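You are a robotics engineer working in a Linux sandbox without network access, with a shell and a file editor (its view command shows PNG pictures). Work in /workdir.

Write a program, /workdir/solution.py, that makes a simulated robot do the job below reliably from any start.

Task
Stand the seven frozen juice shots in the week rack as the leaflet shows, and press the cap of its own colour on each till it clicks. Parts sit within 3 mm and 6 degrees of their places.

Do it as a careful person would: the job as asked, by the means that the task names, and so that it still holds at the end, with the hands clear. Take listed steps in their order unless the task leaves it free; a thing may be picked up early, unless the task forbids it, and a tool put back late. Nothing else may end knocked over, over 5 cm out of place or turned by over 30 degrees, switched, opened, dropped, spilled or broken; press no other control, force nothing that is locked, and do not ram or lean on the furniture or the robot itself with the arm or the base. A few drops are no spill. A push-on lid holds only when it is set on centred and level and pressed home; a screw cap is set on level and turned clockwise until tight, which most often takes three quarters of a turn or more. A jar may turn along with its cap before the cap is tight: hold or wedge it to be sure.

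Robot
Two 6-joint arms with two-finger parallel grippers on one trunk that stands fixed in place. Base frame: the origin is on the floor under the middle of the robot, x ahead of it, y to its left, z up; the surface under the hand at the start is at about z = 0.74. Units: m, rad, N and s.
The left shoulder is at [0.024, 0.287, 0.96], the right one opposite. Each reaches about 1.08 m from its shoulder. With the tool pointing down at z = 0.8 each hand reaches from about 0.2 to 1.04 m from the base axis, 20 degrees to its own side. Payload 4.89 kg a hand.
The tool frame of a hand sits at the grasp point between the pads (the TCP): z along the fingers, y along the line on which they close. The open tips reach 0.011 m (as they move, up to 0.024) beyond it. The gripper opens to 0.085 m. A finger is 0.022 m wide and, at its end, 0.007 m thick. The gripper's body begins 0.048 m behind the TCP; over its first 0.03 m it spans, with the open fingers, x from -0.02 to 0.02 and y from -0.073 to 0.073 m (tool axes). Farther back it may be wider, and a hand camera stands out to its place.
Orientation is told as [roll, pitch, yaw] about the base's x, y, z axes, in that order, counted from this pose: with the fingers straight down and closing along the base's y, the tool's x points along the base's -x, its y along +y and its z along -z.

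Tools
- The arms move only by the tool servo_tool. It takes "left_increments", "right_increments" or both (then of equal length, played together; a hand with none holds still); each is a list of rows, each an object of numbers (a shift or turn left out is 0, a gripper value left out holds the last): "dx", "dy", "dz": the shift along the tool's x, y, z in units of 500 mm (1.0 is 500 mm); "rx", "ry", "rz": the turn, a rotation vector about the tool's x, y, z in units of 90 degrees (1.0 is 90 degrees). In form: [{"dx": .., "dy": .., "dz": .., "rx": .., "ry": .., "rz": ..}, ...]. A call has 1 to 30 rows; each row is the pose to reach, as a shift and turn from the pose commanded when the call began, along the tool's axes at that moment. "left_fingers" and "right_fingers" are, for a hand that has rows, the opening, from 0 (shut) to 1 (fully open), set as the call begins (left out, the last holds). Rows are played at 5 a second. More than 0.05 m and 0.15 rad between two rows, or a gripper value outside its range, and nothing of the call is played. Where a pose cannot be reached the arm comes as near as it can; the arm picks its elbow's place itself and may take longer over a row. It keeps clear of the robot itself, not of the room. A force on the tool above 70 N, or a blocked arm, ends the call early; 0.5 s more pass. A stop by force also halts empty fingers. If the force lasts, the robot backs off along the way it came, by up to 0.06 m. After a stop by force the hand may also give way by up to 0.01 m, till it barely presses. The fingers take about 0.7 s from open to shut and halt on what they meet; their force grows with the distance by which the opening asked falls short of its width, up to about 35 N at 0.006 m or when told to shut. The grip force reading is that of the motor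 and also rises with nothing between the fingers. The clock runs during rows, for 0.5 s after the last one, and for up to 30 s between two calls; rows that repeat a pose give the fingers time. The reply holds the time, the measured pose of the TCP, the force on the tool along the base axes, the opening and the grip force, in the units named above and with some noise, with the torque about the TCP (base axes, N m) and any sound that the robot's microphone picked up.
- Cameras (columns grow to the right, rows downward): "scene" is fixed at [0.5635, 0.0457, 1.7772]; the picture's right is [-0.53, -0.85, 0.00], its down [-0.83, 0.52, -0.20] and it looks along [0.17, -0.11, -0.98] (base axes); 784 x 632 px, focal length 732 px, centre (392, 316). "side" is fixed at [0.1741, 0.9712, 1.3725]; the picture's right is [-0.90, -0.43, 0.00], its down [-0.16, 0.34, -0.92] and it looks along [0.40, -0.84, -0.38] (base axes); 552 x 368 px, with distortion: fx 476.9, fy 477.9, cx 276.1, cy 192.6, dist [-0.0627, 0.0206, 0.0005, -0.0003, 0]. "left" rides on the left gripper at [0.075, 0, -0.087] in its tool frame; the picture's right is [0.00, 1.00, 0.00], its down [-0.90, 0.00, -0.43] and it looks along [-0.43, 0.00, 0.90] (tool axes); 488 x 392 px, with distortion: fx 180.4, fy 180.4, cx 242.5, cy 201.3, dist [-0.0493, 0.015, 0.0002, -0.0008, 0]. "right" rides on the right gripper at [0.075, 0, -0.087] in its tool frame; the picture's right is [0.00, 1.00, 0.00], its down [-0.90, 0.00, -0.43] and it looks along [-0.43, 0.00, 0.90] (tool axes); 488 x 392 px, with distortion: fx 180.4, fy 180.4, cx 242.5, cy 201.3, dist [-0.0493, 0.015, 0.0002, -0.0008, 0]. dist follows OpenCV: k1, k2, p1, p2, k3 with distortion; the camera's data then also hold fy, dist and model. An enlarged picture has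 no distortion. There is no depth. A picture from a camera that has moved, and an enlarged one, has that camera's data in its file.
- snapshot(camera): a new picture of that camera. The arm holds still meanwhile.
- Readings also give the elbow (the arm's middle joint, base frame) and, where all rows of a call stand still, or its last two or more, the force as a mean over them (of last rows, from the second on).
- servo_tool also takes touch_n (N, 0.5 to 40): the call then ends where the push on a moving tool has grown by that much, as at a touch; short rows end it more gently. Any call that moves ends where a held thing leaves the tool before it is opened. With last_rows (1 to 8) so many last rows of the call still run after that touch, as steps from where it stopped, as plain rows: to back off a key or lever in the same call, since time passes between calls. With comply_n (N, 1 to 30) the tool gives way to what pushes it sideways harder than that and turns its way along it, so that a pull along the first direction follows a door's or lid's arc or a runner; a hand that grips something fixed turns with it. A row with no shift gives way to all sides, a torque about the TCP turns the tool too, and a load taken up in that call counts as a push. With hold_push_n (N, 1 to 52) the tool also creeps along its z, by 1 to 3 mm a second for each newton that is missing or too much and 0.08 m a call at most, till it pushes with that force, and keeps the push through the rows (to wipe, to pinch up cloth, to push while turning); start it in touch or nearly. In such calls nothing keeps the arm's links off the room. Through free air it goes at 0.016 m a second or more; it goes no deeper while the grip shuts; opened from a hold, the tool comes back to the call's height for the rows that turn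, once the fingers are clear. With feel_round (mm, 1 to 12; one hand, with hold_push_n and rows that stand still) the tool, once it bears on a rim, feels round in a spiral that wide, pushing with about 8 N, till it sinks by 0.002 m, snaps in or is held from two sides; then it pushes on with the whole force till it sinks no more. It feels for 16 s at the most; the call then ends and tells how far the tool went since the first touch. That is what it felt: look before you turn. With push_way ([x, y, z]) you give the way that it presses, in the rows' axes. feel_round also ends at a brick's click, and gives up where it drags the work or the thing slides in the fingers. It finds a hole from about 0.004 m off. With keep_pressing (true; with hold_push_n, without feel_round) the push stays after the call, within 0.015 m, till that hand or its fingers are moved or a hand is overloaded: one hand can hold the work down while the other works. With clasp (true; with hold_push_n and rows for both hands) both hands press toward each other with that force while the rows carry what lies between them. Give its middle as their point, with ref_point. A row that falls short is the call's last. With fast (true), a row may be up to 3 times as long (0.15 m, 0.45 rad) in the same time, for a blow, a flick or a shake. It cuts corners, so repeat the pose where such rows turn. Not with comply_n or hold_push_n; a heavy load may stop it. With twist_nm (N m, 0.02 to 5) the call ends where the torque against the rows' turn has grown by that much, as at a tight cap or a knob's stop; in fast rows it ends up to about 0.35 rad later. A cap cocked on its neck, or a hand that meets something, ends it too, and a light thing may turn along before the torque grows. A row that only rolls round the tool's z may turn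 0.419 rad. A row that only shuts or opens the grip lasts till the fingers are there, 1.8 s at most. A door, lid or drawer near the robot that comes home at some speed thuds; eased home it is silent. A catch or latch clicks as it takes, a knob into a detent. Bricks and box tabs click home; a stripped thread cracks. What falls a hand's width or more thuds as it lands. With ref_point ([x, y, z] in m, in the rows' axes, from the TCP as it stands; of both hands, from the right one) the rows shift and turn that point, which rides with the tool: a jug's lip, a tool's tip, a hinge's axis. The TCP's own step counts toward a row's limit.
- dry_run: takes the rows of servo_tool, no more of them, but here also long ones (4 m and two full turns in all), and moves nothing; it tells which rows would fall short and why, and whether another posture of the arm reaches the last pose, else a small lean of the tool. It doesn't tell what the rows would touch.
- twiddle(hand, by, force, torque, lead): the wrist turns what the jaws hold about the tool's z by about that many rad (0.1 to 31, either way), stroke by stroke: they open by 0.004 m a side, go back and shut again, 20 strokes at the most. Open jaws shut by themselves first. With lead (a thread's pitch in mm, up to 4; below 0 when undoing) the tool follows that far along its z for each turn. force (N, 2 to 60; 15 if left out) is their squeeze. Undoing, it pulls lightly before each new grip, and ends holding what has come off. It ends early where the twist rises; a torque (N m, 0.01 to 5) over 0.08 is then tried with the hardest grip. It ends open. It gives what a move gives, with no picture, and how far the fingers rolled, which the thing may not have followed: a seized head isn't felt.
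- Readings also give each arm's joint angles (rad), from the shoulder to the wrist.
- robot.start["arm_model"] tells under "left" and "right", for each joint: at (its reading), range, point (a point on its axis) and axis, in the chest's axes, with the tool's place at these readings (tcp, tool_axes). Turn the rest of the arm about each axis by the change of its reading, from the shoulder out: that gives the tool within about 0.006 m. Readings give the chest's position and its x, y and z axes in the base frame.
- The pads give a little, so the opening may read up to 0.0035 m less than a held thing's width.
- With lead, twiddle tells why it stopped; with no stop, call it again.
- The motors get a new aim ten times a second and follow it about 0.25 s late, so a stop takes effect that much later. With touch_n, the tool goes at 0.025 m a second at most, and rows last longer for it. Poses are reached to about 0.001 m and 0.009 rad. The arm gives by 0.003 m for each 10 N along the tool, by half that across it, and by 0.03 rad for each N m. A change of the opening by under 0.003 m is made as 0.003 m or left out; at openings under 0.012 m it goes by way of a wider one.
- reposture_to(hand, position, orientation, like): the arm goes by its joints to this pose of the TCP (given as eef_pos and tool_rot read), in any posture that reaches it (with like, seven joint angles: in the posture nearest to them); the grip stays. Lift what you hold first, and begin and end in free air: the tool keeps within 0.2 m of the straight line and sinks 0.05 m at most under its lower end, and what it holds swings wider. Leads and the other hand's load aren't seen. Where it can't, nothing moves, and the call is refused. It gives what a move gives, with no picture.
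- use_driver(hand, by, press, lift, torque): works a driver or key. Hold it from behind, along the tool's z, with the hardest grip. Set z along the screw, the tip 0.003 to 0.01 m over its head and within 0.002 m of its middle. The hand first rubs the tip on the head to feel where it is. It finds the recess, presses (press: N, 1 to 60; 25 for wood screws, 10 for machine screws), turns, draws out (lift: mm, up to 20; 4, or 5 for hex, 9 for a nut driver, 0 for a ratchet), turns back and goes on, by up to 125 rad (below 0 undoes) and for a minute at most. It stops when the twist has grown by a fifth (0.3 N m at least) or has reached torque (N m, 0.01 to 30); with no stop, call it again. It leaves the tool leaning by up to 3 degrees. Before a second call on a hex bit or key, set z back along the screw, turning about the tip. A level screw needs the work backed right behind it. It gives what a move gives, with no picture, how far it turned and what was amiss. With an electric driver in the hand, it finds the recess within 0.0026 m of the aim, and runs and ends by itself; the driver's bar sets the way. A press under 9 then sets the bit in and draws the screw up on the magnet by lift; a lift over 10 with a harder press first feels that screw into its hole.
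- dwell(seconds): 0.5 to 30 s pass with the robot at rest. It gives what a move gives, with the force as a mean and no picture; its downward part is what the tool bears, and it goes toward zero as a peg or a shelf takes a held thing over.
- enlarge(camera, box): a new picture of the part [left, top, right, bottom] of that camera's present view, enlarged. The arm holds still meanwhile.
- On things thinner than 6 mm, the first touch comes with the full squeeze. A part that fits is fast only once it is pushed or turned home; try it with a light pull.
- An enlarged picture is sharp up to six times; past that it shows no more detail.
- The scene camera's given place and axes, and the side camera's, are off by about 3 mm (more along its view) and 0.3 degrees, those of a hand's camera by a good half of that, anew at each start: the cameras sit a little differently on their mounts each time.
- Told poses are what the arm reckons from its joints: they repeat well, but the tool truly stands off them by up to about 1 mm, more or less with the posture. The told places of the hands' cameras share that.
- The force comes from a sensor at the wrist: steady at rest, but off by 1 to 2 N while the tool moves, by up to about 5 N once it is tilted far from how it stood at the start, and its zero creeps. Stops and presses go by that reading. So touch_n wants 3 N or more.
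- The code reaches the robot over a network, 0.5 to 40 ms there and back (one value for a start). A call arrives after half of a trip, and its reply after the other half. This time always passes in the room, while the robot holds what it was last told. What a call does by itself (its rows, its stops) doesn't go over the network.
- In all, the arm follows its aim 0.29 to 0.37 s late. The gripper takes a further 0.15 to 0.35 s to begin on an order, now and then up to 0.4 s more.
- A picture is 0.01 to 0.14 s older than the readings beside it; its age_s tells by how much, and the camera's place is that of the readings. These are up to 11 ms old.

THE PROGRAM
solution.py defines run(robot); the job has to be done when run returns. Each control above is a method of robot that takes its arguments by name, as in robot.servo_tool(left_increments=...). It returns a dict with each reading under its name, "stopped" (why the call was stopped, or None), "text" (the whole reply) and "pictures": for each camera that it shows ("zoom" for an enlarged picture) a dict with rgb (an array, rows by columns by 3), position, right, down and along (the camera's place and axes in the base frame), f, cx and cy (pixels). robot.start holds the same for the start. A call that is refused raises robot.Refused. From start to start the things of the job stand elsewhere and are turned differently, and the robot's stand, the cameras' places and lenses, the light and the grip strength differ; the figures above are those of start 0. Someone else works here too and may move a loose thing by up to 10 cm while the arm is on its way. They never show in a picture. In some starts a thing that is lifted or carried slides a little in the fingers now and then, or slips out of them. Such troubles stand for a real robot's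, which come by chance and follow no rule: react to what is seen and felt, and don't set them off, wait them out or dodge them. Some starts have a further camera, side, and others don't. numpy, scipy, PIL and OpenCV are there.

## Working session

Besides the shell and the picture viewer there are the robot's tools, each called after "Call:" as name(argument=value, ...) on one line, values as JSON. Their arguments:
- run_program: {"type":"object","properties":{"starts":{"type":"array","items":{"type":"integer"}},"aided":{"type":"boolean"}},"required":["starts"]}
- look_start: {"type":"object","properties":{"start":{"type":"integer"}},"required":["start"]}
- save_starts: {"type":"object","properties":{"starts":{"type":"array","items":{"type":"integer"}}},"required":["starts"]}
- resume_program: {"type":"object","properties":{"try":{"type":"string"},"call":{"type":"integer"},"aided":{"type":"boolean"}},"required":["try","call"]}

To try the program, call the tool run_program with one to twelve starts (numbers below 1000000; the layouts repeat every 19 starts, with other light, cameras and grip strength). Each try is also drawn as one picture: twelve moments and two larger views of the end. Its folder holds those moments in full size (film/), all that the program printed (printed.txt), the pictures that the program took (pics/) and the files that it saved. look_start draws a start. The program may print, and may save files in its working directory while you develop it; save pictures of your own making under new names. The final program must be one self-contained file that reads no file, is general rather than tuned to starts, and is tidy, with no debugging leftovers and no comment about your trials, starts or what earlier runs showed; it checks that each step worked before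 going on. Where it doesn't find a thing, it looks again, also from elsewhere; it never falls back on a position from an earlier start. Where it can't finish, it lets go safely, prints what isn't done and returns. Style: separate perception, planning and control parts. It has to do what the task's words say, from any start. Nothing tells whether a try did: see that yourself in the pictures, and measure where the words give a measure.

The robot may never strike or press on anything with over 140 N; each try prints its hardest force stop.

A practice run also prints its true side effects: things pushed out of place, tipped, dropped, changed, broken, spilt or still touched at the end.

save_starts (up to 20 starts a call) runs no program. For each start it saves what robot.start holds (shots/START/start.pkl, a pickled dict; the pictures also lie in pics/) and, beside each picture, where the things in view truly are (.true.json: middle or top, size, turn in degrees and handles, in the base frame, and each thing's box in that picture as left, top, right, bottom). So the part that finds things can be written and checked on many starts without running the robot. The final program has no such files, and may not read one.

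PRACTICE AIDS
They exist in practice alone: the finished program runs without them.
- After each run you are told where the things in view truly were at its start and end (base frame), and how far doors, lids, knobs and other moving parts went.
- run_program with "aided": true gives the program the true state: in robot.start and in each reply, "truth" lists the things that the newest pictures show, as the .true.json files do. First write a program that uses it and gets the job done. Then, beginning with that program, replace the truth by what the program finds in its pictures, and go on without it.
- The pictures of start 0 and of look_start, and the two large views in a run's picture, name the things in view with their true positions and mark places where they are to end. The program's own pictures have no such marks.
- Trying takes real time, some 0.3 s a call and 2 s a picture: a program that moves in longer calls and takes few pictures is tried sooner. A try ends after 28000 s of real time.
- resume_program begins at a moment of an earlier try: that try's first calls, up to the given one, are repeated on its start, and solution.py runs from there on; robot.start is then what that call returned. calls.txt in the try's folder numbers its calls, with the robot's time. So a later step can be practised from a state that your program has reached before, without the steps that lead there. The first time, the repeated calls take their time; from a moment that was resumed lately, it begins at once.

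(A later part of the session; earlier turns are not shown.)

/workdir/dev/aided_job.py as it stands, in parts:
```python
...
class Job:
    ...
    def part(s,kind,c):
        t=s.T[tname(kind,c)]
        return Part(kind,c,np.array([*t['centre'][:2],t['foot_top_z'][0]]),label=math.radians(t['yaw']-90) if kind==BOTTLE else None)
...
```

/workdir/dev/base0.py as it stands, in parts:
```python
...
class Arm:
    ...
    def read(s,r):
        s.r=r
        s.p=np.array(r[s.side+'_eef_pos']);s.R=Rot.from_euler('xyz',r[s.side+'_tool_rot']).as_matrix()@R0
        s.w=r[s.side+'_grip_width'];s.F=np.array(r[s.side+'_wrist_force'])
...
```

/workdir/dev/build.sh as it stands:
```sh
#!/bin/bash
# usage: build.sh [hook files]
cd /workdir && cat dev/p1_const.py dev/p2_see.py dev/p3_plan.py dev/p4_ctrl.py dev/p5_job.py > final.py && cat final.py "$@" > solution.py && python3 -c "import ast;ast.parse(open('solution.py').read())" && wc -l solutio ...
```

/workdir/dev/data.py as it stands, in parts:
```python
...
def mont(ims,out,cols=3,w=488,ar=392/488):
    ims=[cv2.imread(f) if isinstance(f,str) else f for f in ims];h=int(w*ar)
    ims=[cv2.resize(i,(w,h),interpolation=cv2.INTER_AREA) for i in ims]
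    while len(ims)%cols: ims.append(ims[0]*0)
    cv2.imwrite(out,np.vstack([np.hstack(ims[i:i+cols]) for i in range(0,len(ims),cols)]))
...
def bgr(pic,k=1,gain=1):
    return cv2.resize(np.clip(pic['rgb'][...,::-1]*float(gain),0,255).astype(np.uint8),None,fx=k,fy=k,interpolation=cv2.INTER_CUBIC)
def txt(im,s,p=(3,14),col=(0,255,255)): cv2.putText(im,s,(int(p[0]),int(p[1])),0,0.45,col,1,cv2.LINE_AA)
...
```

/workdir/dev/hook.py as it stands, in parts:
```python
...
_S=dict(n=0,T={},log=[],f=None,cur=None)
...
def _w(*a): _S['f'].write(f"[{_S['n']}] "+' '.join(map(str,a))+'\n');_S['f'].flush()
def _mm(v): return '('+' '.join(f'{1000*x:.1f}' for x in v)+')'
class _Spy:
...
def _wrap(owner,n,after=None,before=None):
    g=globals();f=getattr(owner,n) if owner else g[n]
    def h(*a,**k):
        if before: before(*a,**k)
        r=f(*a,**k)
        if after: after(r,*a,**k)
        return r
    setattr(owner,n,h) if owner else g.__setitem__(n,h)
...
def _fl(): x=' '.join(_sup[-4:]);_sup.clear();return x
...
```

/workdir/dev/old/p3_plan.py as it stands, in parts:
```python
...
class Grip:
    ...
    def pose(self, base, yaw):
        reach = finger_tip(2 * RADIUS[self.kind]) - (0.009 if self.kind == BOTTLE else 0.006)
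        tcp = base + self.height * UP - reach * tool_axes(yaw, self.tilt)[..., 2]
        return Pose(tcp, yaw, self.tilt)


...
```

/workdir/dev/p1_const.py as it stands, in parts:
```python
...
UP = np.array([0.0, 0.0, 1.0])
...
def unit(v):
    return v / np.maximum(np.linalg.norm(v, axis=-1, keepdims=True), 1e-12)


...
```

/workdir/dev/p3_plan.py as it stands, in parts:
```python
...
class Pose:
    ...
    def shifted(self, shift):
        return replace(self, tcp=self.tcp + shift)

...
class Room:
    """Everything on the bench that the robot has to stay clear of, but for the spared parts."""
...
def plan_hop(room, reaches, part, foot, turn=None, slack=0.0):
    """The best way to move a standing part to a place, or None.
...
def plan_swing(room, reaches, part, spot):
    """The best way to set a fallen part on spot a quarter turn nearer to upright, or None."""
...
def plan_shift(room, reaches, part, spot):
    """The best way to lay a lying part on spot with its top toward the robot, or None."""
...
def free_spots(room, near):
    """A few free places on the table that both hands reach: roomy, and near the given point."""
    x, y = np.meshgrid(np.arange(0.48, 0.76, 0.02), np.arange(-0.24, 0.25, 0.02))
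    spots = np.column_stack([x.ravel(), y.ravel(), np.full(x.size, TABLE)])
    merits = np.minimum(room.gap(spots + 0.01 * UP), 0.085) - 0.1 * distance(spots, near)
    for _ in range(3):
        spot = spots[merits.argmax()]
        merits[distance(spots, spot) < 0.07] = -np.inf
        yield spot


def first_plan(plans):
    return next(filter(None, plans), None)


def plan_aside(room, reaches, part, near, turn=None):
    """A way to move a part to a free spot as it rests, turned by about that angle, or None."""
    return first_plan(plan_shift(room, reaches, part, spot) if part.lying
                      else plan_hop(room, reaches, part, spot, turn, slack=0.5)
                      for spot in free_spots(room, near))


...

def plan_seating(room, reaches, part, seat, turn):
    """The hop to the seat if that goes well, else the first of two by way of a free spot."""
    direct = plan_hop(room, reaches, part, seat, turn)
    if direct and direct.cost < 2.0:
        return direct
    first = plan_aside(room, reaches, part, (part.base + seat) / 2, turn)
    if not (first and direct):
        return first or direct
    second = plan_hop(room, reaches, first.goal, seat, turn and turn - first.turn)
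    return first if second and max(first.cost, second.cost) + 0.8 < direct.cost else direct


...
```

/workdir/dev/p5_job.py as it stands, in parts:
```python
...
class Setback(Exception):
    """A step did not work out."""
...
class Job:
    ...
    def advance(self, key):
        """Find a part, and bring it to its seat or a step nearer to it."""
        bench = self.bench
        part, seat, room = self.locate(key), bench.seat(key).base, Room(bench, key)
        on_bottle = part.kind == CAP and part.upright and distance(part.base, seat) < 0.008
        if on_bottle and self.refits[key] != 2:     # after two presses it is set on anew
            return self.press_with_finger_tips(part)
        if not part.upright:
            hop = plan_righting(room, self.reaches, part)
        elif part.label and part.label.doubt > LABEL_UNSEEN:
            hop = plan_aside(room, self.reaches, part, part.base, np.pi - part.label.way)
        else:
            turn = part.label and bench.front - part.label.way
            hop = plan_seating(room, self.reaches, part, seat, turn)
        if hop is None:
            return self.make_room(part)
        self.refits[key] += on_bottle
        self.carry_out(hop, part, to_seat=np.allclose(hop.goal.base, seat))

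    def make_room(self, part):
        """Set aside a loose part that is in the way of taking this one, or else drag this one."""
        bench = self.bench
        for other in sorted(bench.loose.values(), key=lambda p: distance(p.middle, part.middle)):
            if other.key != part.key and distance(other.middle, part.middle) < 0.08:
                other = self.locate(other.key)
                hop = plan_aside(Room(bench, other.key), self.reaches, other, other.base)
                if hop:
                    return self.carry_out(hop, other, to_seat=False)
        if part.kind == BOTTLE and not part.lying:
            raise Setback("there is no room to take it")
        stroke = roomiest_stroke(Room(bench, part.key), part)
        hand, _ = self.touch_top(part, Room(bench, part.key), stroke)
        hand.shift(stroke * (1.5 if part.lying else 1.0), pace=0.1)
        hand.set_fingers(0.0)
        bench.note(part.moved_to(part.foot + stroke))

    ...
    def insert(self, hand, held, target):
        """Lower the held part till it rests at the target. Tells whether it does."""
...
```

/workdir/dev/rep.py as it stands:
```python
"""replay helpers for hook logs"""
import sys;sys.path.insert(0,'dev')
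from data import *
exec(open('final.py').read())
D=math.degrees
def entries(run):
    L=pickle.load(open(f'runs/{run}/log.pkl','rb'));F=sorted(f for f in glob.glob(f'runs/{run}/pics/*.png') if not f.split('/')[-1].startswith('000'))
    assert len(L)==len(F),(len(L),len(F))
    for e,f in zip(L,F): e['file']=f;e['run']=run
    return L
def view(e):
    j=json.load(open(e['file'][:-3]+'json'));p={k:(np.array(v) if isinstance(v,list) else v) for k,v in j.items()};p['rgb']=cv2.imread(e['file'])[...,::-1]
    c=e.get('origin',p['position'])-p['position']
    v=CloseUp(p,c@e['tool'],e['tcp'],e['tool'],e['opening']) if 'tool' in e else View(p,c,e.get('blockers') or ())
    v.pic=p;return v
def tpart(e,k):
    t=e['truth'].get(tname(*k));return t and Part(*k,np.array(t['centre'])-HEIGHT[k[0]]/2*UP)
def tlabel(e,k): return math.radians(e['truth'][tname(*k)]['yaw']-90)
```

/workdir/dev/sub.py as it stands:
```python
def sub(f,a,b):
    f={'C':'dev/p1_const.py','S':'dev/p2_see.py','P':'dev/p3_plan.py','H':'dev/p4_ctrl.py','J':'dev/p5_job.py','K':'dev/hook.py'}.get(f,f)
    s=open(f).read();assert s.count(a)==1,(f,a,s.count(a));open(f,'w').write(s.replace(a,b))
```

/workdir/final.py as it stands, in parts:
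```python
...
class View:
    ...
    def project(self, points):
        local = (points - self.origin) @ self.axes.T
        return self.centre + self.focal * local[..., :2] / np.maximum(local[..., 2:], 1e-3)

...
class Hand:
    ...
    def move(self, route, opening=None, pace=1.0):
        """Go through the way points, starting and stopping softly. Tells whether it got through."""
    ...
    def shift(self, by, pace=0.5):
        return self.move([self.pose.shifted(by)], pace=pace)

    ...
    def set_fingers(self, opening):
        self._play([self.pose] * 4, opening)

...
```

```bash
cd /workdir && cat > /tmp/e.py <<'E'
import sys;sys.path.insert(0,'dev')
from sub import sub
s=open('dev/p3_plan.py').read();i=s.index('def plan_aside(');old=s[i:s.index('def plan_seating(')]
sub('P',old,'''def plans_aside(room, reaches, part, near, turn=None):
    """Ways to move a part to a free spot as it rests, a standing one turned by about that angle."""
    return filter(None, (plan_shift(room, reaches, part, spot) if part.lying
                         else plan_hop(room, reaches, part, spot, turn, slack=0.5)
                         for spot in free_spots(room, near)))


def plan_righting(room, reaches, part):
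    """The swing that rights a fallen part, else a hop to where it can be swung, or None."""
    def swing(fallen):
        return first_plan(plan_swing(room, reaches, fallen, spot)
                          for spot in free_spots(room, fallen.base))

    direct = swing(part)
    shifts = [] if direct else list(plans_aside(room, reaches, part, part.base))
    return direct or first_plan(hop for hop in shifts if swing(hop.goal)) or first_plan(shifts)


''')
sub('P','first = plan_aside(room, reaches, part, (part.base + seat) / 2, turn)','first = first_plan(plans_aside(room, reaches, part, (part.base + seat) / 2, turn))')
sub('P','    for _ in range(3):\n        spot = spots','    for _ in range(4):\n        spot = spots')
sub('J','''            hop = plan_aside(room, self.reaches, part, part.base, np.pi - part.label.way)
''','''            hop = first_plan(plans_aside(room, self.reaches, part, part.base,
                                         np.pi - part.label.way))
''')
sub('J','''                hop = plan_aside(Room(bench, other.key), self.reaches, other, other.base)
                if hop:
''','''                for hop in plans_aside(Room(bench, other.key), self.reaches, other, other.base):
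''')
E
python3 /tmp/e.py; dev/build.sh; python3 dev/t37.py; cat > dev/h_chaos.py <<'E'


_carry=Job.carry;_S['dropped']=set()
def _chaos(s,hand,held,pose,lift):
    rng=_S.setdefault('rng',np.random.default_rng(int(abs(s.robot.start['left_eef_pos'][0])*1e4)+_SEED))
    if held.key not in _S['dropped']:
        _S['dropped'].add(held.key)
        if rng.random()<_P:
            hand.shift(lift*UP,pace=0.6);way=(pose.tcp-hand.pose.tcp)*(1,1,0);L=np.linalg.norm(way);d=rng.uniform(0,min(0.12,0.6*L))
            hand.move([hand.pose.shifted(d*unit(way))],pace=0.7)
            hand.move([hand.pose.shifted(0.03*unit(way)),hand.pose.shifted(0.08*unit(way))],hand.opening+0.005,pace=0.7);hand.set_fingers(0.0);_S['cur']=None
            raise Setback('chaos')
    return _carry(s,hand,held,pose,lift)
Job.carry=_chaos
_wrap(Job,'make_room',None,lambda s,p:_w(' make_room'))
_wrap(Job,'set_down',lambda r,s,h,held,p:_w('  set_down dz',_mm(h.tcp-p.tcp)))
_wrap(Bench,'orient',lambda r,s,v,p:(p.lying or not r.upright) and _w('   orient',np.round(r.axis,2),_fl()))
_P,_SEED=0.3,0
E
dev/build.sh dev/hook.py dev/h_chaos.py
```

```text
1996 solution.py
(('bottle', 'lie', 'none drag'), 5)
(('bottle', 'lie', 'none near'), 7)
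(('bottle', 'lie', 'shift+swing'), 49)
(('bottle', 'lie', 'swing'), 72)
(('cap', 'flip', 'swing'), 26)
(('cap', 'lie', 'none STUCK [ 0.87 -0.36  0.76]'), 1)
(('cap', 'lie', 'shift+swing'), 9)
(('cap', 'lie', 'swing'), 2)
2.284959554672241 0.5085604734588087
2104 solution.py
```

Call:
run_program(starts=[13,14,16,18,9,5], aided=true)

```text
start 13: the program ran to its end; ended at 984 s after 477 calls; force stops 0; side effects: none; picture: runs/014_start13/film.png
truly, at the start (base frame, m): week rack middle [0.788, -0.029, 0.755], turned -83.0 degrees; ginger shot bottle middle [0.596, 0.074, 0.781], turned 29.0 degrees; kale shot bottle middle [0.656, -0.053, 0.781], turned 53.0 degrees; beet shot bottle middle [0.88, 0.234, 0.781], turned -172.0 degrees; carrot shot bottle middle [0.49, 0.04, 0.781], turned -128.0 degrees; coconut shot bottle middle [0.574, -0.085, 0.781], turned -106.0 degrees; berry shot bottle middle [0.598, 0.19, 0.781], turned 104.0 degrees; melon shot bottle middle [0.659, 0.147, 0.781], turned -76.0 degrees; yellow bottle cap middle [0.932, -0.291, 0.748], turned -175.0 degrees; green bottle cap middle [0.672, 0.021, 0.748], turned -88.0 degrees; purple bottle cap middle [0.834, -0.365, 0.748], turned -2.0 degrees; orange bottle cap middle [0.614, -0.163, 0.748], turned -178.0 degrees; white bottle cap middle [0.589, -0.27, 0.748], turned -34.0 degrees; red bottle cap middle [0.799, -0.25, 0.748], turned -37.0 degrees; pink bottle cap middle [0.753, -0.379, 0.748], turned 106.0 degrees; hopper middle [0.665, 0.44, 0.766], turned -90.0 degrees
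truly, at the end (base frame, m): week rack middle [0.788, -0.029, 0.755], turned -83.0 degrees; ginger shot bottle middle [0.813, 0.064, 0.789], turned -87.0 degrees; kale shot bottle middle [0.819, 0.004, 0.789], turned -84.0 degrees; beet shot bottle middle [0.827, -0.056, 0.789], turned -85.0 degrees; carrot shot bottle middle [0.834, -0.114, 0.789], turned -83.0 degrees; coconut shot bottle middle [0.757, 0.028, 0.789], turned -83.0 degrees; berry shot bottle middle [0.764, -0.033, 0.789], turned -84.0 degrees; melon shot bottle middle [0.772, -0.091, 0.789], turned -83.0 degrees; yellow bottle cap middle [0.813, 0.064, 0.825], turned 180.0 degrees; green bottle cap middle [0.819, 0.004, 0.825], turned -88.0 degrees; purple bottle cap middle [0.827, -0.056, 0.825], turned -2.0 degrees; orange bottle cap middle [0.834, -0.114, 0.825], turned -179.0 degrees; white bottle cap middle [0.757, 0.028, 0.825], turned -34.0 degrees; red bottle cap middle [0.764, -0.033, 0.825], turned -36.0 degrees; pink bottle cap middle [0.772, -0.091, 0.825], turned 100.0 degrees; hopper middle [0.665, 0.44, 0.766], turned -90.0 degrees
[24] yellow bottle: it slipped out of the fingers
[69] green bottle: it slipped out of the fingers
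[132] purple bottle: it slipped out of the fingers
[262] orange cap: it slipped out of the fingers
[345] pink bottle: it slipped out of the fingers
[450] pink cap: it slipped out of the fingers
[477] All seven shots stand in the rack with their caps on.
[477] final 1.4/-4/36 1.0/-1/36 1.6/-2/36 0.3/0/36 0.4/0/36 1.1/-1/36 0.7/0/36

start 14: the program ran to its end; ended at 750 s after 379 calls; force stops 0; side effects: none; picture: runs/014_start14/film.png
truly, at the start (base frame, m): week rack middle [0.757, -0.045, 0.755], turned -96.0 degrees; ginger shot bottle middle [0.57, 0.268, 0.781], turned -142.0 degrees; kale shot bottle middle [0.74, 0.185, 0.781], turned 156.0 degrees; beet shot bottle middle [0.582, 0.33, 0.781], turned 163.0 degrees; carrot shot bottle middle [0.807, 0.193, 0.781], turned -100.0 degrees; coconut shot bottle middle [0.58, 0.101, 0.781], turned 152.0 degrees; berry shot bottle middle [0.602, 0.175, 0.781], turned -74.0 degrees; melon shot bottle middle [0.633, 0.028, 0.781], turned 108.0 degrees; yellow bottle cap middle [0.783, -0.314, 0.748], turned 172.0 degrees; green bottle cap middle [0.539, -0.097, 0.748], turned -59.0 degrees; purple bottle cap middle [0.771, -0.227, 0.748], turned 10.0 degrees; orange bottle cap middle [0.642, -0.234, 0.748], turned 154.0 degrees; white bottle cap middle [0.478, -0.154, 0.748], turned -90.0 degrees; red bottle cap middle [0.626, -0.045, 0.748], turned -153.0 degrees; pink bottle cap middle [0.687, -0.338, 0.748], turned -87.0 degrees; pulp cup middle [0.74, 0.368, 0.793], turned -90.0 degrees
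truly, at the end (base frame, m): week rack middle [0.758, -0.045, 0.755], turned -96.0 degrees; ginger shot bottle middle [0.802, 0.04, 0.789], turned -94.0 degrees; kale shot bottle middle [0.796, -0.02, 0.789], turned -92.0 degrees; beet shot bottle middle [0.79, -0.079, 0.789], turned -97.0 degrees; carrot shot bottle middle [0.783, -0.139, 0.789], turned -96.0 degrees; coconut shot bottle middle [0.74, 0.016, 0.789], turned -95.0 degrees; berry shot bottle middle [0.734, -0.043, 0.789], turned -95.0 degrees; melon shot bottle middle [0.728, -0.102, 0.789], turned -96.0 degrees; yellow bottle cap middle [0.802, 0.04, 0.825], turned 174.0 degrees; green bottle cap middle [0.796, -0.02, 0.825], turned -58.0 degrees; purple bottle cap middle [0.79, -0.079, 0.825], turned 10.0 degrees; orange bottle cap middle [0.783, -0.139, 0.825], turned 151.0 degrees; white bottle cap middle [0.74, 0.016, 0.825], turned -89.0 degrees; red bottle cap middle [0.734, -0.043, 0.825], turned -153.0 degrees; pink bottle cap middle [0.728, -0.102, 0.825], turned -87.0 degrees; hopper middle [0.615, 0.44, 0.766], turned -90.0 degrees
[44] green bottle: it slipped out of the fingers
[305] white cap: it slipped out of the fingers
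[379] All seven shots stand in the rack with their caps on.
[379] final 0.9/2/36 1.2/4/36 0.6/-1/36 0.9/0/36 1.2/1/36 0.5/1/36 0.2/0/36

start 16: the program ran to its end; ended at 2788 s after 1169 calls; force stops 0; side effects: none; picture: runs/014_start16/film.png
truly, at the start (base frame, m): week rack middle [0.832, -0.016, 0.755], turned -92.0 degrees; ginger shot bottle middle [0.638, 0.039, 0.781], turned 73.0 degrees; kale shot bottle middle [0.49, 0.187, 0.781], turned 101.0 degrees; beet shot bottle middle [0.777, 0.145, 0.781], turned 94.0 degrees; carrot shot bottle middle [0.557, 0.035, 0.781], turned -26.0 degrees; coconut shot bottle middle [0.846, 0.207, 0.781], turned 105.0 degrees; berry shot bottle middle [0.947, 0.247, 0.781], turned -49.0 degrees; melon shot bottle middle [0.631, 0.182, 0.781], turned 158.0 degrees; yellow bottle cap middle [0.857, -0.183, 0.748], turned 29.0 degrees; green bottle cap middle [0.68, -0.23, 0.748], turned 48.0 degrees; purple bottle cap middle [0.599, -0.329, 0.748], turned 28.0 degrees; orange bottle cap middle [0.665, -0.134, 0.748], turned -159.0 degrees; white bottle cap middle [0.611, -0.213, 0.748], turned 13.0 degrees; red bottle cap middle [0.733, -0.085, 0.748], turned -89.0 degrees; pink bottle cap middle [0.783, -0.188, 0.748], turned -160.0 degrees; hopper middle [0.665, 0.44, 0.766], turned -90.0 degrees
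truly, at the end (base frame, m): week rack middle [0.834, -0.016, 0.755], turned -93.0 degrees; ginger shot bottle middle [0.874, 0.071, 0.789], turned -94.0 degrees; kale shot bottle middle [0.869, 0.011, 0.789], turned -94.0 degrees; beet shot bottle middle [0.868, -0.048, 0.789], turned -91.0 degrees; carrot shot bottle middle [0.864, -0.108, 0.789], turned -93.0 degrees; coconut shot bottle middle [0.812, 0.044, 0.789], turned -91.0 degrees; berry shot bottle middle [0.81, -0.015, 0.789], turned -92.0 degrees; melon shot bottle middle [0.807, -0.076, 0.789], turned -92.0 degrees; yellow bottle cap middle [0.874, 0.071, 0.825], turned 112.0 degrees; green bottle cap middle [0.869, 0.011, 0.825], turned 48.0 degrees; purple bottle cap middle [0.868, -0.048, 0.825], turned 28.0 degrees; orange bottle cap middle [0.864, -0.108, 0.825], turned -177.0 degrees; white bottle cap middle [0.812, 0.044, 0.825], turned 13.0 degrees; red bottle cap middle [0.835, -0.059, 0.778], turned -40.0 degrees; pink bottle cap middle [0.807, -0.076, 0.825], turned 166.0 degrees; hopper middle [0.665, 0.44, 0.766], turned -90.0 degrees
[120] yellow cap: it slipped out of the fingers
[216] purple cap: it slipped out of the fingers
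[253] orange cap: it is not where it should be
[270] orange cap: it slipped out of the fingers
[332] red bottle: it slipped out of the fingers
[438] red cap: it slipped out of the fingers
[461] red cap: it was not found
[506] pink cap: it slipped out of the fingers
[542] red cap: it was not found
[627] red cap: it was not found
[694] orange cap: no hand can get a look at it
[701] orange bottle: no hand can get a look at it
[705] pink bottle: no hand can get a look at it
[738] yellow bottle: it was not found
[746] purple bottle: the finger tips met something else
[756] purple bottle: the finger tips met something else
[766] purple bottle: the finger tips met something else
[779] purple bottle: the fingers met something on their way down
[808] yellow bottle: it was not found
[818] purple bottle: the finger tips met something else
[828] purple bottle: the finger tips met something else
[838] purple bottle: the finger tips met something else
[847] purple bottle: the finger tips met something else
[875] yellow bottle: it was not found
[884] purple bottle: it was moved
[897] purple bottle: it was moved
[910] purple bottle: the finger tips met something else
[920] purple bottle: it was moved
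[969] white cap: it was not found
[994] red cap: it was not found
[1019] pink cap: it was not found
[1043] white cap: it was not found
[1068] red cap: it was not found
[1093] pink cap: it was not found
[1118] white cap: it was not found
[1143] red cap: it was not found
[1167] pink cap: it was not found
[1169] Not in place: yellow bottle, purple bottle, yellow cap, purple cap, white cap, red cap, pink cap.
[1169] final 1.1/-1/36 1.9/-1/36 0.7/2/36 0.4/0/36 1.7/2/36 0.3/1/-11 1.3/1/36

start 18: the program ran to its end; ended at 1009 s after 477 calls; force stops 0; side effects: none; picture: runs/014_start18/film.png
truly, at the start (base frame, m): week rack middle [0.783, -0.02, 0.755], turned -93.0 degrees; ginger shot bottle middle [0.45, 0.055, 0.781], turned -12.0 degrees; kale shot bottle middle [0.617, -0.25, 0.781], turned 17.0 degrees; beet shot bottle middle [0.937, 0.244, 0.781], turned 104.0 degrees; carrot shot bottle middle [0.689, 0.274, 0.781], turned -96.0 degrees; coconut shot bottle middle [0.576, 0.159, 0.781], turned 89.0 degrees; berry shot bottle middle [0.797, 0.201, 0.781], turned 165.0 degrees; melon shot bottle middle [0.587, 0.29, 0.781], turned 125.0 degrees; yellow bottle cap middle [0.725, -0.354, 0.748], turned -141.0 degrees; green bottle cap middle [0.688, -0.202, 0.748], turned 38.0 degrees; purple bottle cap middle [0.612, 0.044, 0.748], turned 19.0 degrees; orange bottle cap middle [0.501, -0.017, 0.748], turned -175.0 degrees; white bottle cap middle [0.501, -0.216, 0.748], turned 0.0 degrees; red bottle cap middle [0.665, -0.073, 0.748], turned 167.0 degrees; pink bottle cap middle [0.763, -0.246, 0.748], turned -77.0 degrees; pulp cup middle [0.74, 0.368, 0.793], turned -90.0 degrees
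truly, at the end (base frame, m): week rack middle [0.783, -0.02, 0.755], turned -93.0 degrees; ginger shot bottle middle [0.823, 0.069, 0.789], turned -93.0 degrees; kale shot bottle middle [0.819, 0.008, 0.789], turned -93.0 degrees; beet shot bottle middle [0.815, -0.051, 0.789], turned -93.0 degrees; carrot shot bottle middle [0.812, -0.111, 0.789], turned -92.0 degrees; coconut shot bottle middle [0.762, 0.042, 0.789], turned -92.0 degrees; berry shot bottle middle [0.76, -0.018, 0.789], turned -92.0 degrees; melon shot bottle middle [0.755, -0.078, 0.789], turned -91.0 degrees; yellow bottle cap middle [0.823, 0.069, 0.825], turned -127.0 degrees; green bottle cap middle [0.819, 0.008, 0.825], turned 34.0 degrees; purple bottle cap middle [0.815, -0.051, 0.825], turned 55.0 degrees; orange bottle cap middle [0.812, -0.111, 0.825], turned -175.0 degrees; white bottle cap middle [0.762, 0.042, 0.825], turned 1.0 degrees; red bottle cap middle [0.76, -0.018, 0.825], turned 167.0 degrees; pink bottle cap middle [0.755, -0.078, 0.825], turned -77.0 degrees; hopper middle [0.615, 0.44, 0.766], turned -90.0 degrees
[106] orange bottle: it slipped out of the fingers
[167] green cap: it slipped out of the fingers
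[205] purple cap: it slipped out of the fingers
[266] white bottle: it slipped out of the fingers
[344] pink bottle: it slipped out of the fingers
[382] pink bottle: it slipped out of the fingers
[477] All seven shots stand in the rack with their caps on.
[477] final 1.0/0/36 0.5/0/36 1.6/0/36 1.4/1/36 0.8/1/36 1.2/1/36 1.1/2/36

start 9: the program ran to its end; ended at 1242 s after 595 calls; force stops 0; side effects: none; picture: runs/014_start9/film.png
truly, at the start (base frame, m): week rack middle [0.823, -0.018, 0.755], turned -88.0 degrees; ginger shot bottle middle [0.776, 0.299, 0.781], turned 101.0 degrees; kale shot bottle middle [0.605, -0.287, 0.781], turned -32.0 degrees; beet shot bottle middle [0.614, 0.281, 0.781], turned 71.0 degrees; carrot shot bottle middle [0.616, -0.064, 0.781], turned 40.0 degrees; coconut shot bottle middle [0.688, 0.224, 0.781], turned 22.0 degrees; berry shot bottle middle [0.75, 0.163, 0.781], turned 156.0 degrees; melon shot bottle middle [0.664, 0.037, 0.781], turned 146.0 degrees; yellow bottle cap middle [0.846, -0.366, 0.748], turned 76.0 degrees; green bottle cap middle [0.59, 0.064, 0.748], turned 5.0 degrees; purple bottle cap middle [0.668, 0.15, 0.748], turned -12.0 degrees; orange bottle cap middle [0.758, -0.231, 0.748], turned 5.0 degrees; white bottle cap middle [0.731, -0.32, 0.748], turned -108.0 degrees; red bottle cap middle [0.642, -0.132, 0.748], turned -2.0 degrees; pink bottle cap middle [0.7, -0.122, 0.748], turned -50.0 degrees; hopper middle [0.665, 0.44, 0.766], turned -90.0 degrees
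truly, at the end (base frame, m): week rack middle [0.823, -0.018, 0.755], turned -88.0 degrees; ginger shot bottle middle [0.856, 0.073, 0.789], turned -87.0 degrees; kale shot bottle middle [0.857, 0.014, 0.789], turned -88.0 degrees; beet shot bottle middle [0.858, -0.047, 0.789], turned -89.0 degrees; carrot shot bottle middle [0.86, -0.106, 0.789], turned -88.0 degrees; coconut shot bottle middle [0.796, 0.042, 0.789], turned -81.0 degrees; berry shot bottle middle [0.799, -0.02, 0.789], turned -89.0 degrees; melon shot bottle middle [0.801, -0.079, 0.789], turned -88.0 degrees; yellow bottle cap middle [0.856, 0.073, 0.825], turned 76.0 degrees; green bottle cap middle [0.857, 0.014, 0.825], turned 5.0 degrees; purple bottle cap middle [0.858, -0.047, 0.825], turned -12.0 degrees; orange bottle cap middle [0.86, -0.106, 0.825], turned 5.0 degrees; white bottle cap middle [0.796, 0.042, 0.825], turned -117.0 degrees; red bottle cap middle [0.799, -0.02, 0.825], turned 179.0 degrees; pink bottle cap middle [0.801, -0.079, 0.825], turned -51.0 degrees; hopper middle [0.665, 0.44, 0.766], turned -90.0 degrees
[37] yellow bottle: its label does not face the front
[78] green bottle: it slipped out of the fingers
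[123] purple bottle: it slipped out of the fingers
[189] yellow cap: it slipped out of the fingers
[305] white bottle: it slipped out of the fingers
[367] red bottle: it slipped out of the fingers
[469] white cap: it slipped out of the fingers
[509] red cap: it slipped out of the fingers
[595] All seven shots stand in the rack with their caps on.
[595] final 1.2/1/36 0.8/0/36 1.1/-1/36 1.3/0/36 1.3/7/36 1.2/-1/36 0.2/0/36

start 5: the program ran to its end; ended at 915 s after 434 calls; force stops 0; side effects: none; picture: runs/014_start5/film.png
truly, at the start (base frame, m): week rack middle [0.781, -0.029, 0.755], turned -89.0 degrees; ginger shot bottle middle [0.542, -0.08, 0.781], turned 53.0 degrees; kale shot bottle middle [0.472, 0.106, 0.781], turned 86.0 degrees; beet shot bottle middle [0.639, -0.01, 0.781], turned 24.0 degrees; carrot shot bottle middle [0.676, 0.174, 0.781], turned -50.0 degrees; coconut shot bottle middle [0.56, 0.096, 0.781], turned 147.0 degrees; berry shot bottle middle [0.839, 0.283, 0.781], turned 125.0 degrees; melon shot bottle middle [0.587, 0.173, 0.781], turned 73.0 degrees; yellow bottle cap middle [0.622, -0.2, 0.748], turned 92.0 degrees; green bottle cap middle [0.542, -0.364, 0.748], turned -91.0 degrees; purple bottle cap middle [0.69, -0.213, 0.748], turned 116.0 degrees; orange bottle cap middle [0.745, -0.299, 0.748], turned 109.0 degrees; white bottle cap middle [0.743, -0.443, 0.748], turned -146.0 degrees; red bottle cap middle [0.851, -0.377, 0.748], turned 117.0 degrees; pink bottle cap middle [0.663, -0.09, 0.748], turned -127.0 degrees; pulp cup middle [0.74, 0.318, 0.793], turned -90.0 degrees
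truly, at the end (base frame, m): week rack middle [0.782, -0.029, 0.755], turned -89.0 degrees; ginger shot bottle middle [0.816, 0.061, 0.789], turned -90.0 degrees; kale shot bottle middle [0.817, 0.002, 0.789], turned -88.0 degrees; beet shot bottle middle [0.817, -0.059, 0.789], turned -89.0 degrees; carrot shot bottle middle [0.817, -0.119, 0.789], turned -90.0 degrees; coconut shot bottle middle [0.757, 0.031, 0.789], turned -90.0 degrees; berry shot bottle middle [0.757, -0.029, 0.789], turned -90.0 degrees; melon shot bottle middle [0.759, -0.089, 0.789], turned -87.0 degrees; yellow bottle cap middle [0.816, 0.061, 0.825], turned 92.0 degrees; green bottle cap middle [0.817, 0.002, 0.825], turned -90.0 degrees; purple bottle cap middle [0.817, -0.059, 0.825], turned 117.0 degrees; orange bottle cap middle [0.817, -0.119, 0.825], turned 112.0 degrees; white bottle cap middle [0.757, 0.031, 0.825], turned -47.0 degrees; red bottle cap middle [0.757, -0.029, 0.825], turned -157.0 degrees; pink bottle cap middle [0.759, -0.089, 0.825], turned -127.0 degrees; hopper middle [0.615, 0.39, 0.766], turned -90.0 degrees
[28] yellow bottle: it slipped out of the fingers
[248] white bottle: it slipped out of the fingers
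[285] red bottle: it slipped out of the fingers
[387] red cap: it is not where it should be
[434] All seven shots stand in the rack with their caps on.
[434] final 0.8/-1/36 0.7/1/36 0.8/0/36 1.7/-1/36 0.4/-1/36 1.1/-1/36 0.4/2/36
```

```bash
cd /workdir && awk -F'[][]' '$2>=425 && $2<=470' runs/014_start16/trace.txt | cut -c1-200; echo ...; awk -F'[][]' '$2>=625 && $2<=750' runs/014_start16/trace.txt | cut -c1-250 | grep -v "recognise.*NONE"
```

```text
[426]   recognise red cap 0.02 standing 0.78 lying 0.43 bore 0.18 err(0.4 -2.1 0.0)
[426]  hop left tilt 18>18 yaw -15>-15 cost 1.6 seat True
[430]   confirm 0.012 standing 0.70 d(-2.1 1.1 0.0) err(-1.6 -0.9 0.0)
[433]   confirm 0.005 standing 0.67 d(0.0 0.4 0.0) err(-1.6 -0.6 0.0)
[438] >>> red cap: it slipped out of the fingers
[441]   survey MISSING red cap RACK OFF Frame(x=np.float64(0.8921875), y=np.float64(-0.034375), yaw=np.float64(-0.05874999999999986)) {'name': 'week rack', 'centre': [0.834, -0.016, 0.755], 'size': [0
[441] red cap t=922
[443]   recognise red cap 0.055 standing 0.62 lying 0.65 standing 0.63 lying 0.60 NONE
[446]   recognise red cap 0.055 standing 0.47 lying 0.79 standing 0.53 lying 0.53 NONE
[448]   recognise red cap 0.055 standing 0.42 lying 0.56 standing 0.48 lying 0.68 NONE
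[450]    orient [ 0.47  0.88 -0.  ] lying 0.63 standing 0.60 lying 0.63 bore 0.56
[450]   recognise red cap 0.055  AXIS [ 0.47  0.88 -0.  ] err(-14.4 41.3 7.0) TILT180
[452]   confirm 0.005 lying 0.28 NONE
[454]   recognise red cap 0.055 standing 0.28 lying 0.40 NONE
[457]   recognise red cap 0.055 standing 0.45 lying 0.65 NONE
[461]   recognise red cap 0.055 standing 0.43 lying 0.57 NONE
[461] >>> red cap: it was not found
[463]   survey MISSING red cap RACK OFF Frame(x=np.float64(0.8921875), y=np.float64(-0.034375), yaw=np.float64(-0.05874999999999986)) {'name': 'week rack', 'centre': [0.834, -0.016, 0.755], 'size': [0
[463] pink cap t=960
[465]   recognise pink cap 0.02 standing 0.66 lying 0.35 bore 0.08 err(0.6 -1.2 0.0)
[465]  hop right tilt 10>10 yaw 60>30 cost 0.5 seat False
[467]   confirm 0.012 standing 0.65 d(0.2 -0.8 0.0) err(0.7 -1.9 0.0)
...
[627] >>> red cap: it was not found
[629]   survey MISSING red cap RACK OFF Frame(x=np.float64(0.8921875), y=np.float64(-0.034375), yaw=np.float64(-0.05874999999999986)) {'name': 'week rack', 'centre': [0.834, -0.016, 0.755], 'size': [0.25, 0.128, 0.03], 'yaw': -93.0, 'tilt': 0, 'foot_
[629] pink cap t=1305
[631]   recognise pink cap 0.02 standing 0.65 lying 0.35 bore 0.07 err(0.4 -1.6 0.0)
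[631]  hop right tilt 0>0 yaw -10>-10 cost 0.0 seat False
[633]   confirm 0.012 standing 0.65 d(-0.2 0.6 0.0) err(0.2 -1.0 0.0)
[636]   confirm 0.005 standing 0.63 d(0.4 0.6 0.0) err(0.6 -0.4 0.0)
[640]    lower 0.1346 4.0 touch [ 0.7608 -0.2399  0.767 ]
[641]   set_down dz (0.8 0.1 0.3)
[644]   survey MISSING red cap RACK OFF Frame(x=np.float64(0.8921875), y=np.float64(-0.034375), yaw=np.float64(-0.05874999999999986)) {'name': 'week rack', 'centre': [0.834, -0.016, 0.755], 'size': [0.25, 0.128, 0.03], 'yaw': -93.0, 'tilt': 0, 'foot_
[644] pink cap t=1340
[646]   recognise pink cap 0.02 standing 0.65 lying 0.35 bore 0.08 err(0.4 -1.6 0.0)
[646]  hop right tilt 0>0 yaw -10>-10 cost 0.0 seat False
[648]   confirm 0.012 standing 0.66 d(0.0 0.8 0.0) err(0.4 -0.8 0.0)
[651]   confirm 0.005 standing 0.63 d(-0.2 0.0 0.0) err(0.2 -0.8 0.0)
[655]    lower 0.1351 4.0 touch [ 0.76   -0.2399  0.7675]
[656]   set_down dz (-0.0 0.1 0.7)
[659]   survey MISSING red cap RACK OFF Frame(x=np.float64(0.8921875), y=np.float64(-0.034375), yaw=np.float64(-0.05874999999999986)) {'name': 'week rack', 'centre': [0.834, -0.016, 0.755], 'size': [0.25, 0.128, 0.03], 'yaw': -93.0, 'tilt': 0, 'foot_
[659] pink cap t=1377
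[661]   recognise pink cap 0.02 standing 0.65 lying 0.36 bore 0.08 err(0.4 -1.6 0.0)
[661]  hop right tilt 0>0 yaw -10>-10 cost 0.0 seat False
[663]   confirm 0.012 standing 0.66 d(0.0 0.8 0.0) err(0.4 -0.8 0.0)
[666]   confirm 0.005 standing 0.63 d(0.2 0.6 0.0) err(0.6 -0.3 0.0)
[670]    lower 0.1351 4.0 touch [ 0.7604 -0.2394  0.7666]
[671]   set_down dz (0.4 0.6 -0.1)
[674]   survey MISSING red cap
[674] pink cap t=1412
[676]   recognise pink cap 0.02 standing 0.65 lying 0.36 bore 0.08 err(0.4 -1.2 0.0)
[676]  hop right tilt 0>0 yaw 40>40 cost 0.8 seat True
[678]   confirm 0.012 standing 0.64 d(0.2 -0.2 0.0) err(0.6 -1.4 0.0)
[681]   confirm 0.005 standing 0.64 d(-0.4 0.2 0.0) err(0.2 -1.2 0.0)
[685]   held held 0.68 standing 0.71 err(0.9 -0.8 -0.1) seat err(1.4 -0.8) REL(0.6 0.0)
[687]   insert True miss (0.3 -0.0 -1.7)
[688]    !  ['heard: snap'] F [-4.9, -2.4, 18.5] [0.8079, -0.0762, 0.8444]
[692]   confirm 0.005 standing 0.58 d(0.0 -0.4 0.0) err(0.4 -1.1 0.0)
[694]   survey MISSING red cap RACK OFF Frame(x=np.float64(0.89225), y=np.float64(-0.03362500000000001), yaw=np.float64(-0.05500000000000016)) {'name': 'week rack', 'centre': [0.834, -0.016, 0.755], 'size': [0.25, 0.128, 0.03], 'yaw': -93.0, 'tilt': 
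[694] >>> orange cap: no hand can get a look at it
[697]   confirm 0.006 standing 0.39 NONE
[699]   confirm 0.006 standing 0.58 d(6.0 -1.1 0.0) err(-63.7 -65.9 0.0)
[701]   confirm 0.006 standing 0.41 d(-5.6 7.5 0.0) err(13.4 -90.8 0.0)
[701] >>> orange bottle: no hand can get a look at it
[703]   confirm 0.006 standing 0.27 NONE
[705]   confirm 0.006 standing 0.41 NONE
[705] >>> pink bottle: no hand can get a look at it
[707]   confirm 0.006 standing 0.30 NONE
[709]   confirm 0.006 standing 0.34 NONE
[713]   confirm 0.006 standing 0.42 NONE
[715]   survey MISSING yellow bottle MISSING purple bottle MISSING red bottle MISSING yellow cap MISSING purple cap MISSING white cap MISSING red cap MISSING pink cap
[715] yellow bottle t=1486
[717]    orient [-0.89  0.46  0.  ] lying 0.57 standing 0.48 lying 0.53 standing 0.49
[717]   recognise yellow bottle 0.055  AXIS [-0.89  0.46  0.  ] err(4.5 -2.6 -1.5)
[719]   confirm 0.005 lying 0.31 NONE
[738] >>> yellow bottle: it was not found
[740]   survey MISSING yellow bottle MISSING purple bottle MISSING red bottle MISSING yellow cap MISSING purple cap MISSING white cap MISSING red cap MISSING pink cap
[740] purple bottle t=1567
[742]    orient [-0.89 -0.46  0.  ] lying 0.58 standing 0.66 lying 0.60 standing 0.49
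[742]   recognise purple bottle 0.055  AXIS [-0.89 -0.46  0.  ] err(-1.7 -3.0 -1.5)
[744]   confirm 0.005 lying 0.41 d(-7.8 4.1 0.0) err(-9.5 1.2 -1.5)
[744]    orient [-0.89 -0.46  0.  ] 
[744]  make_room
[746] >>> purple bottle: the finger tips met something else
[749]   survey MISSING yellow bottle OFF purple bottleerr(-9.5 1.2 -1.5) MISSING red bottle MISSING yellow cap MISSING purple cap MISSING white cap MISSING red cap MISSING pink cap
[749] purple bottle t=1596
```

```bash
cd /workdir && cat > dev/t38.py <<'E'
from rep import *
L=entries('014_start16')
es=[e for e in L if 438<e['n']<462][:9]
ims=[]
for e in es:
    v=view(e);im=bgr(v.pic);t=e['truth']['red bottle cap'];p=v.project(np.array(t['centre']));cv2.circle(im,tuple(int(x) for x in p),30 if 'tool' in e else 15,(0,255,255));txt(im,f"{e['n']} {e.get('tag')}");ims.append(im)
mont(ims,'v/a.png',cols=3,w=480)
E
python3 dev/t38.py
```

```text
(no output)
```

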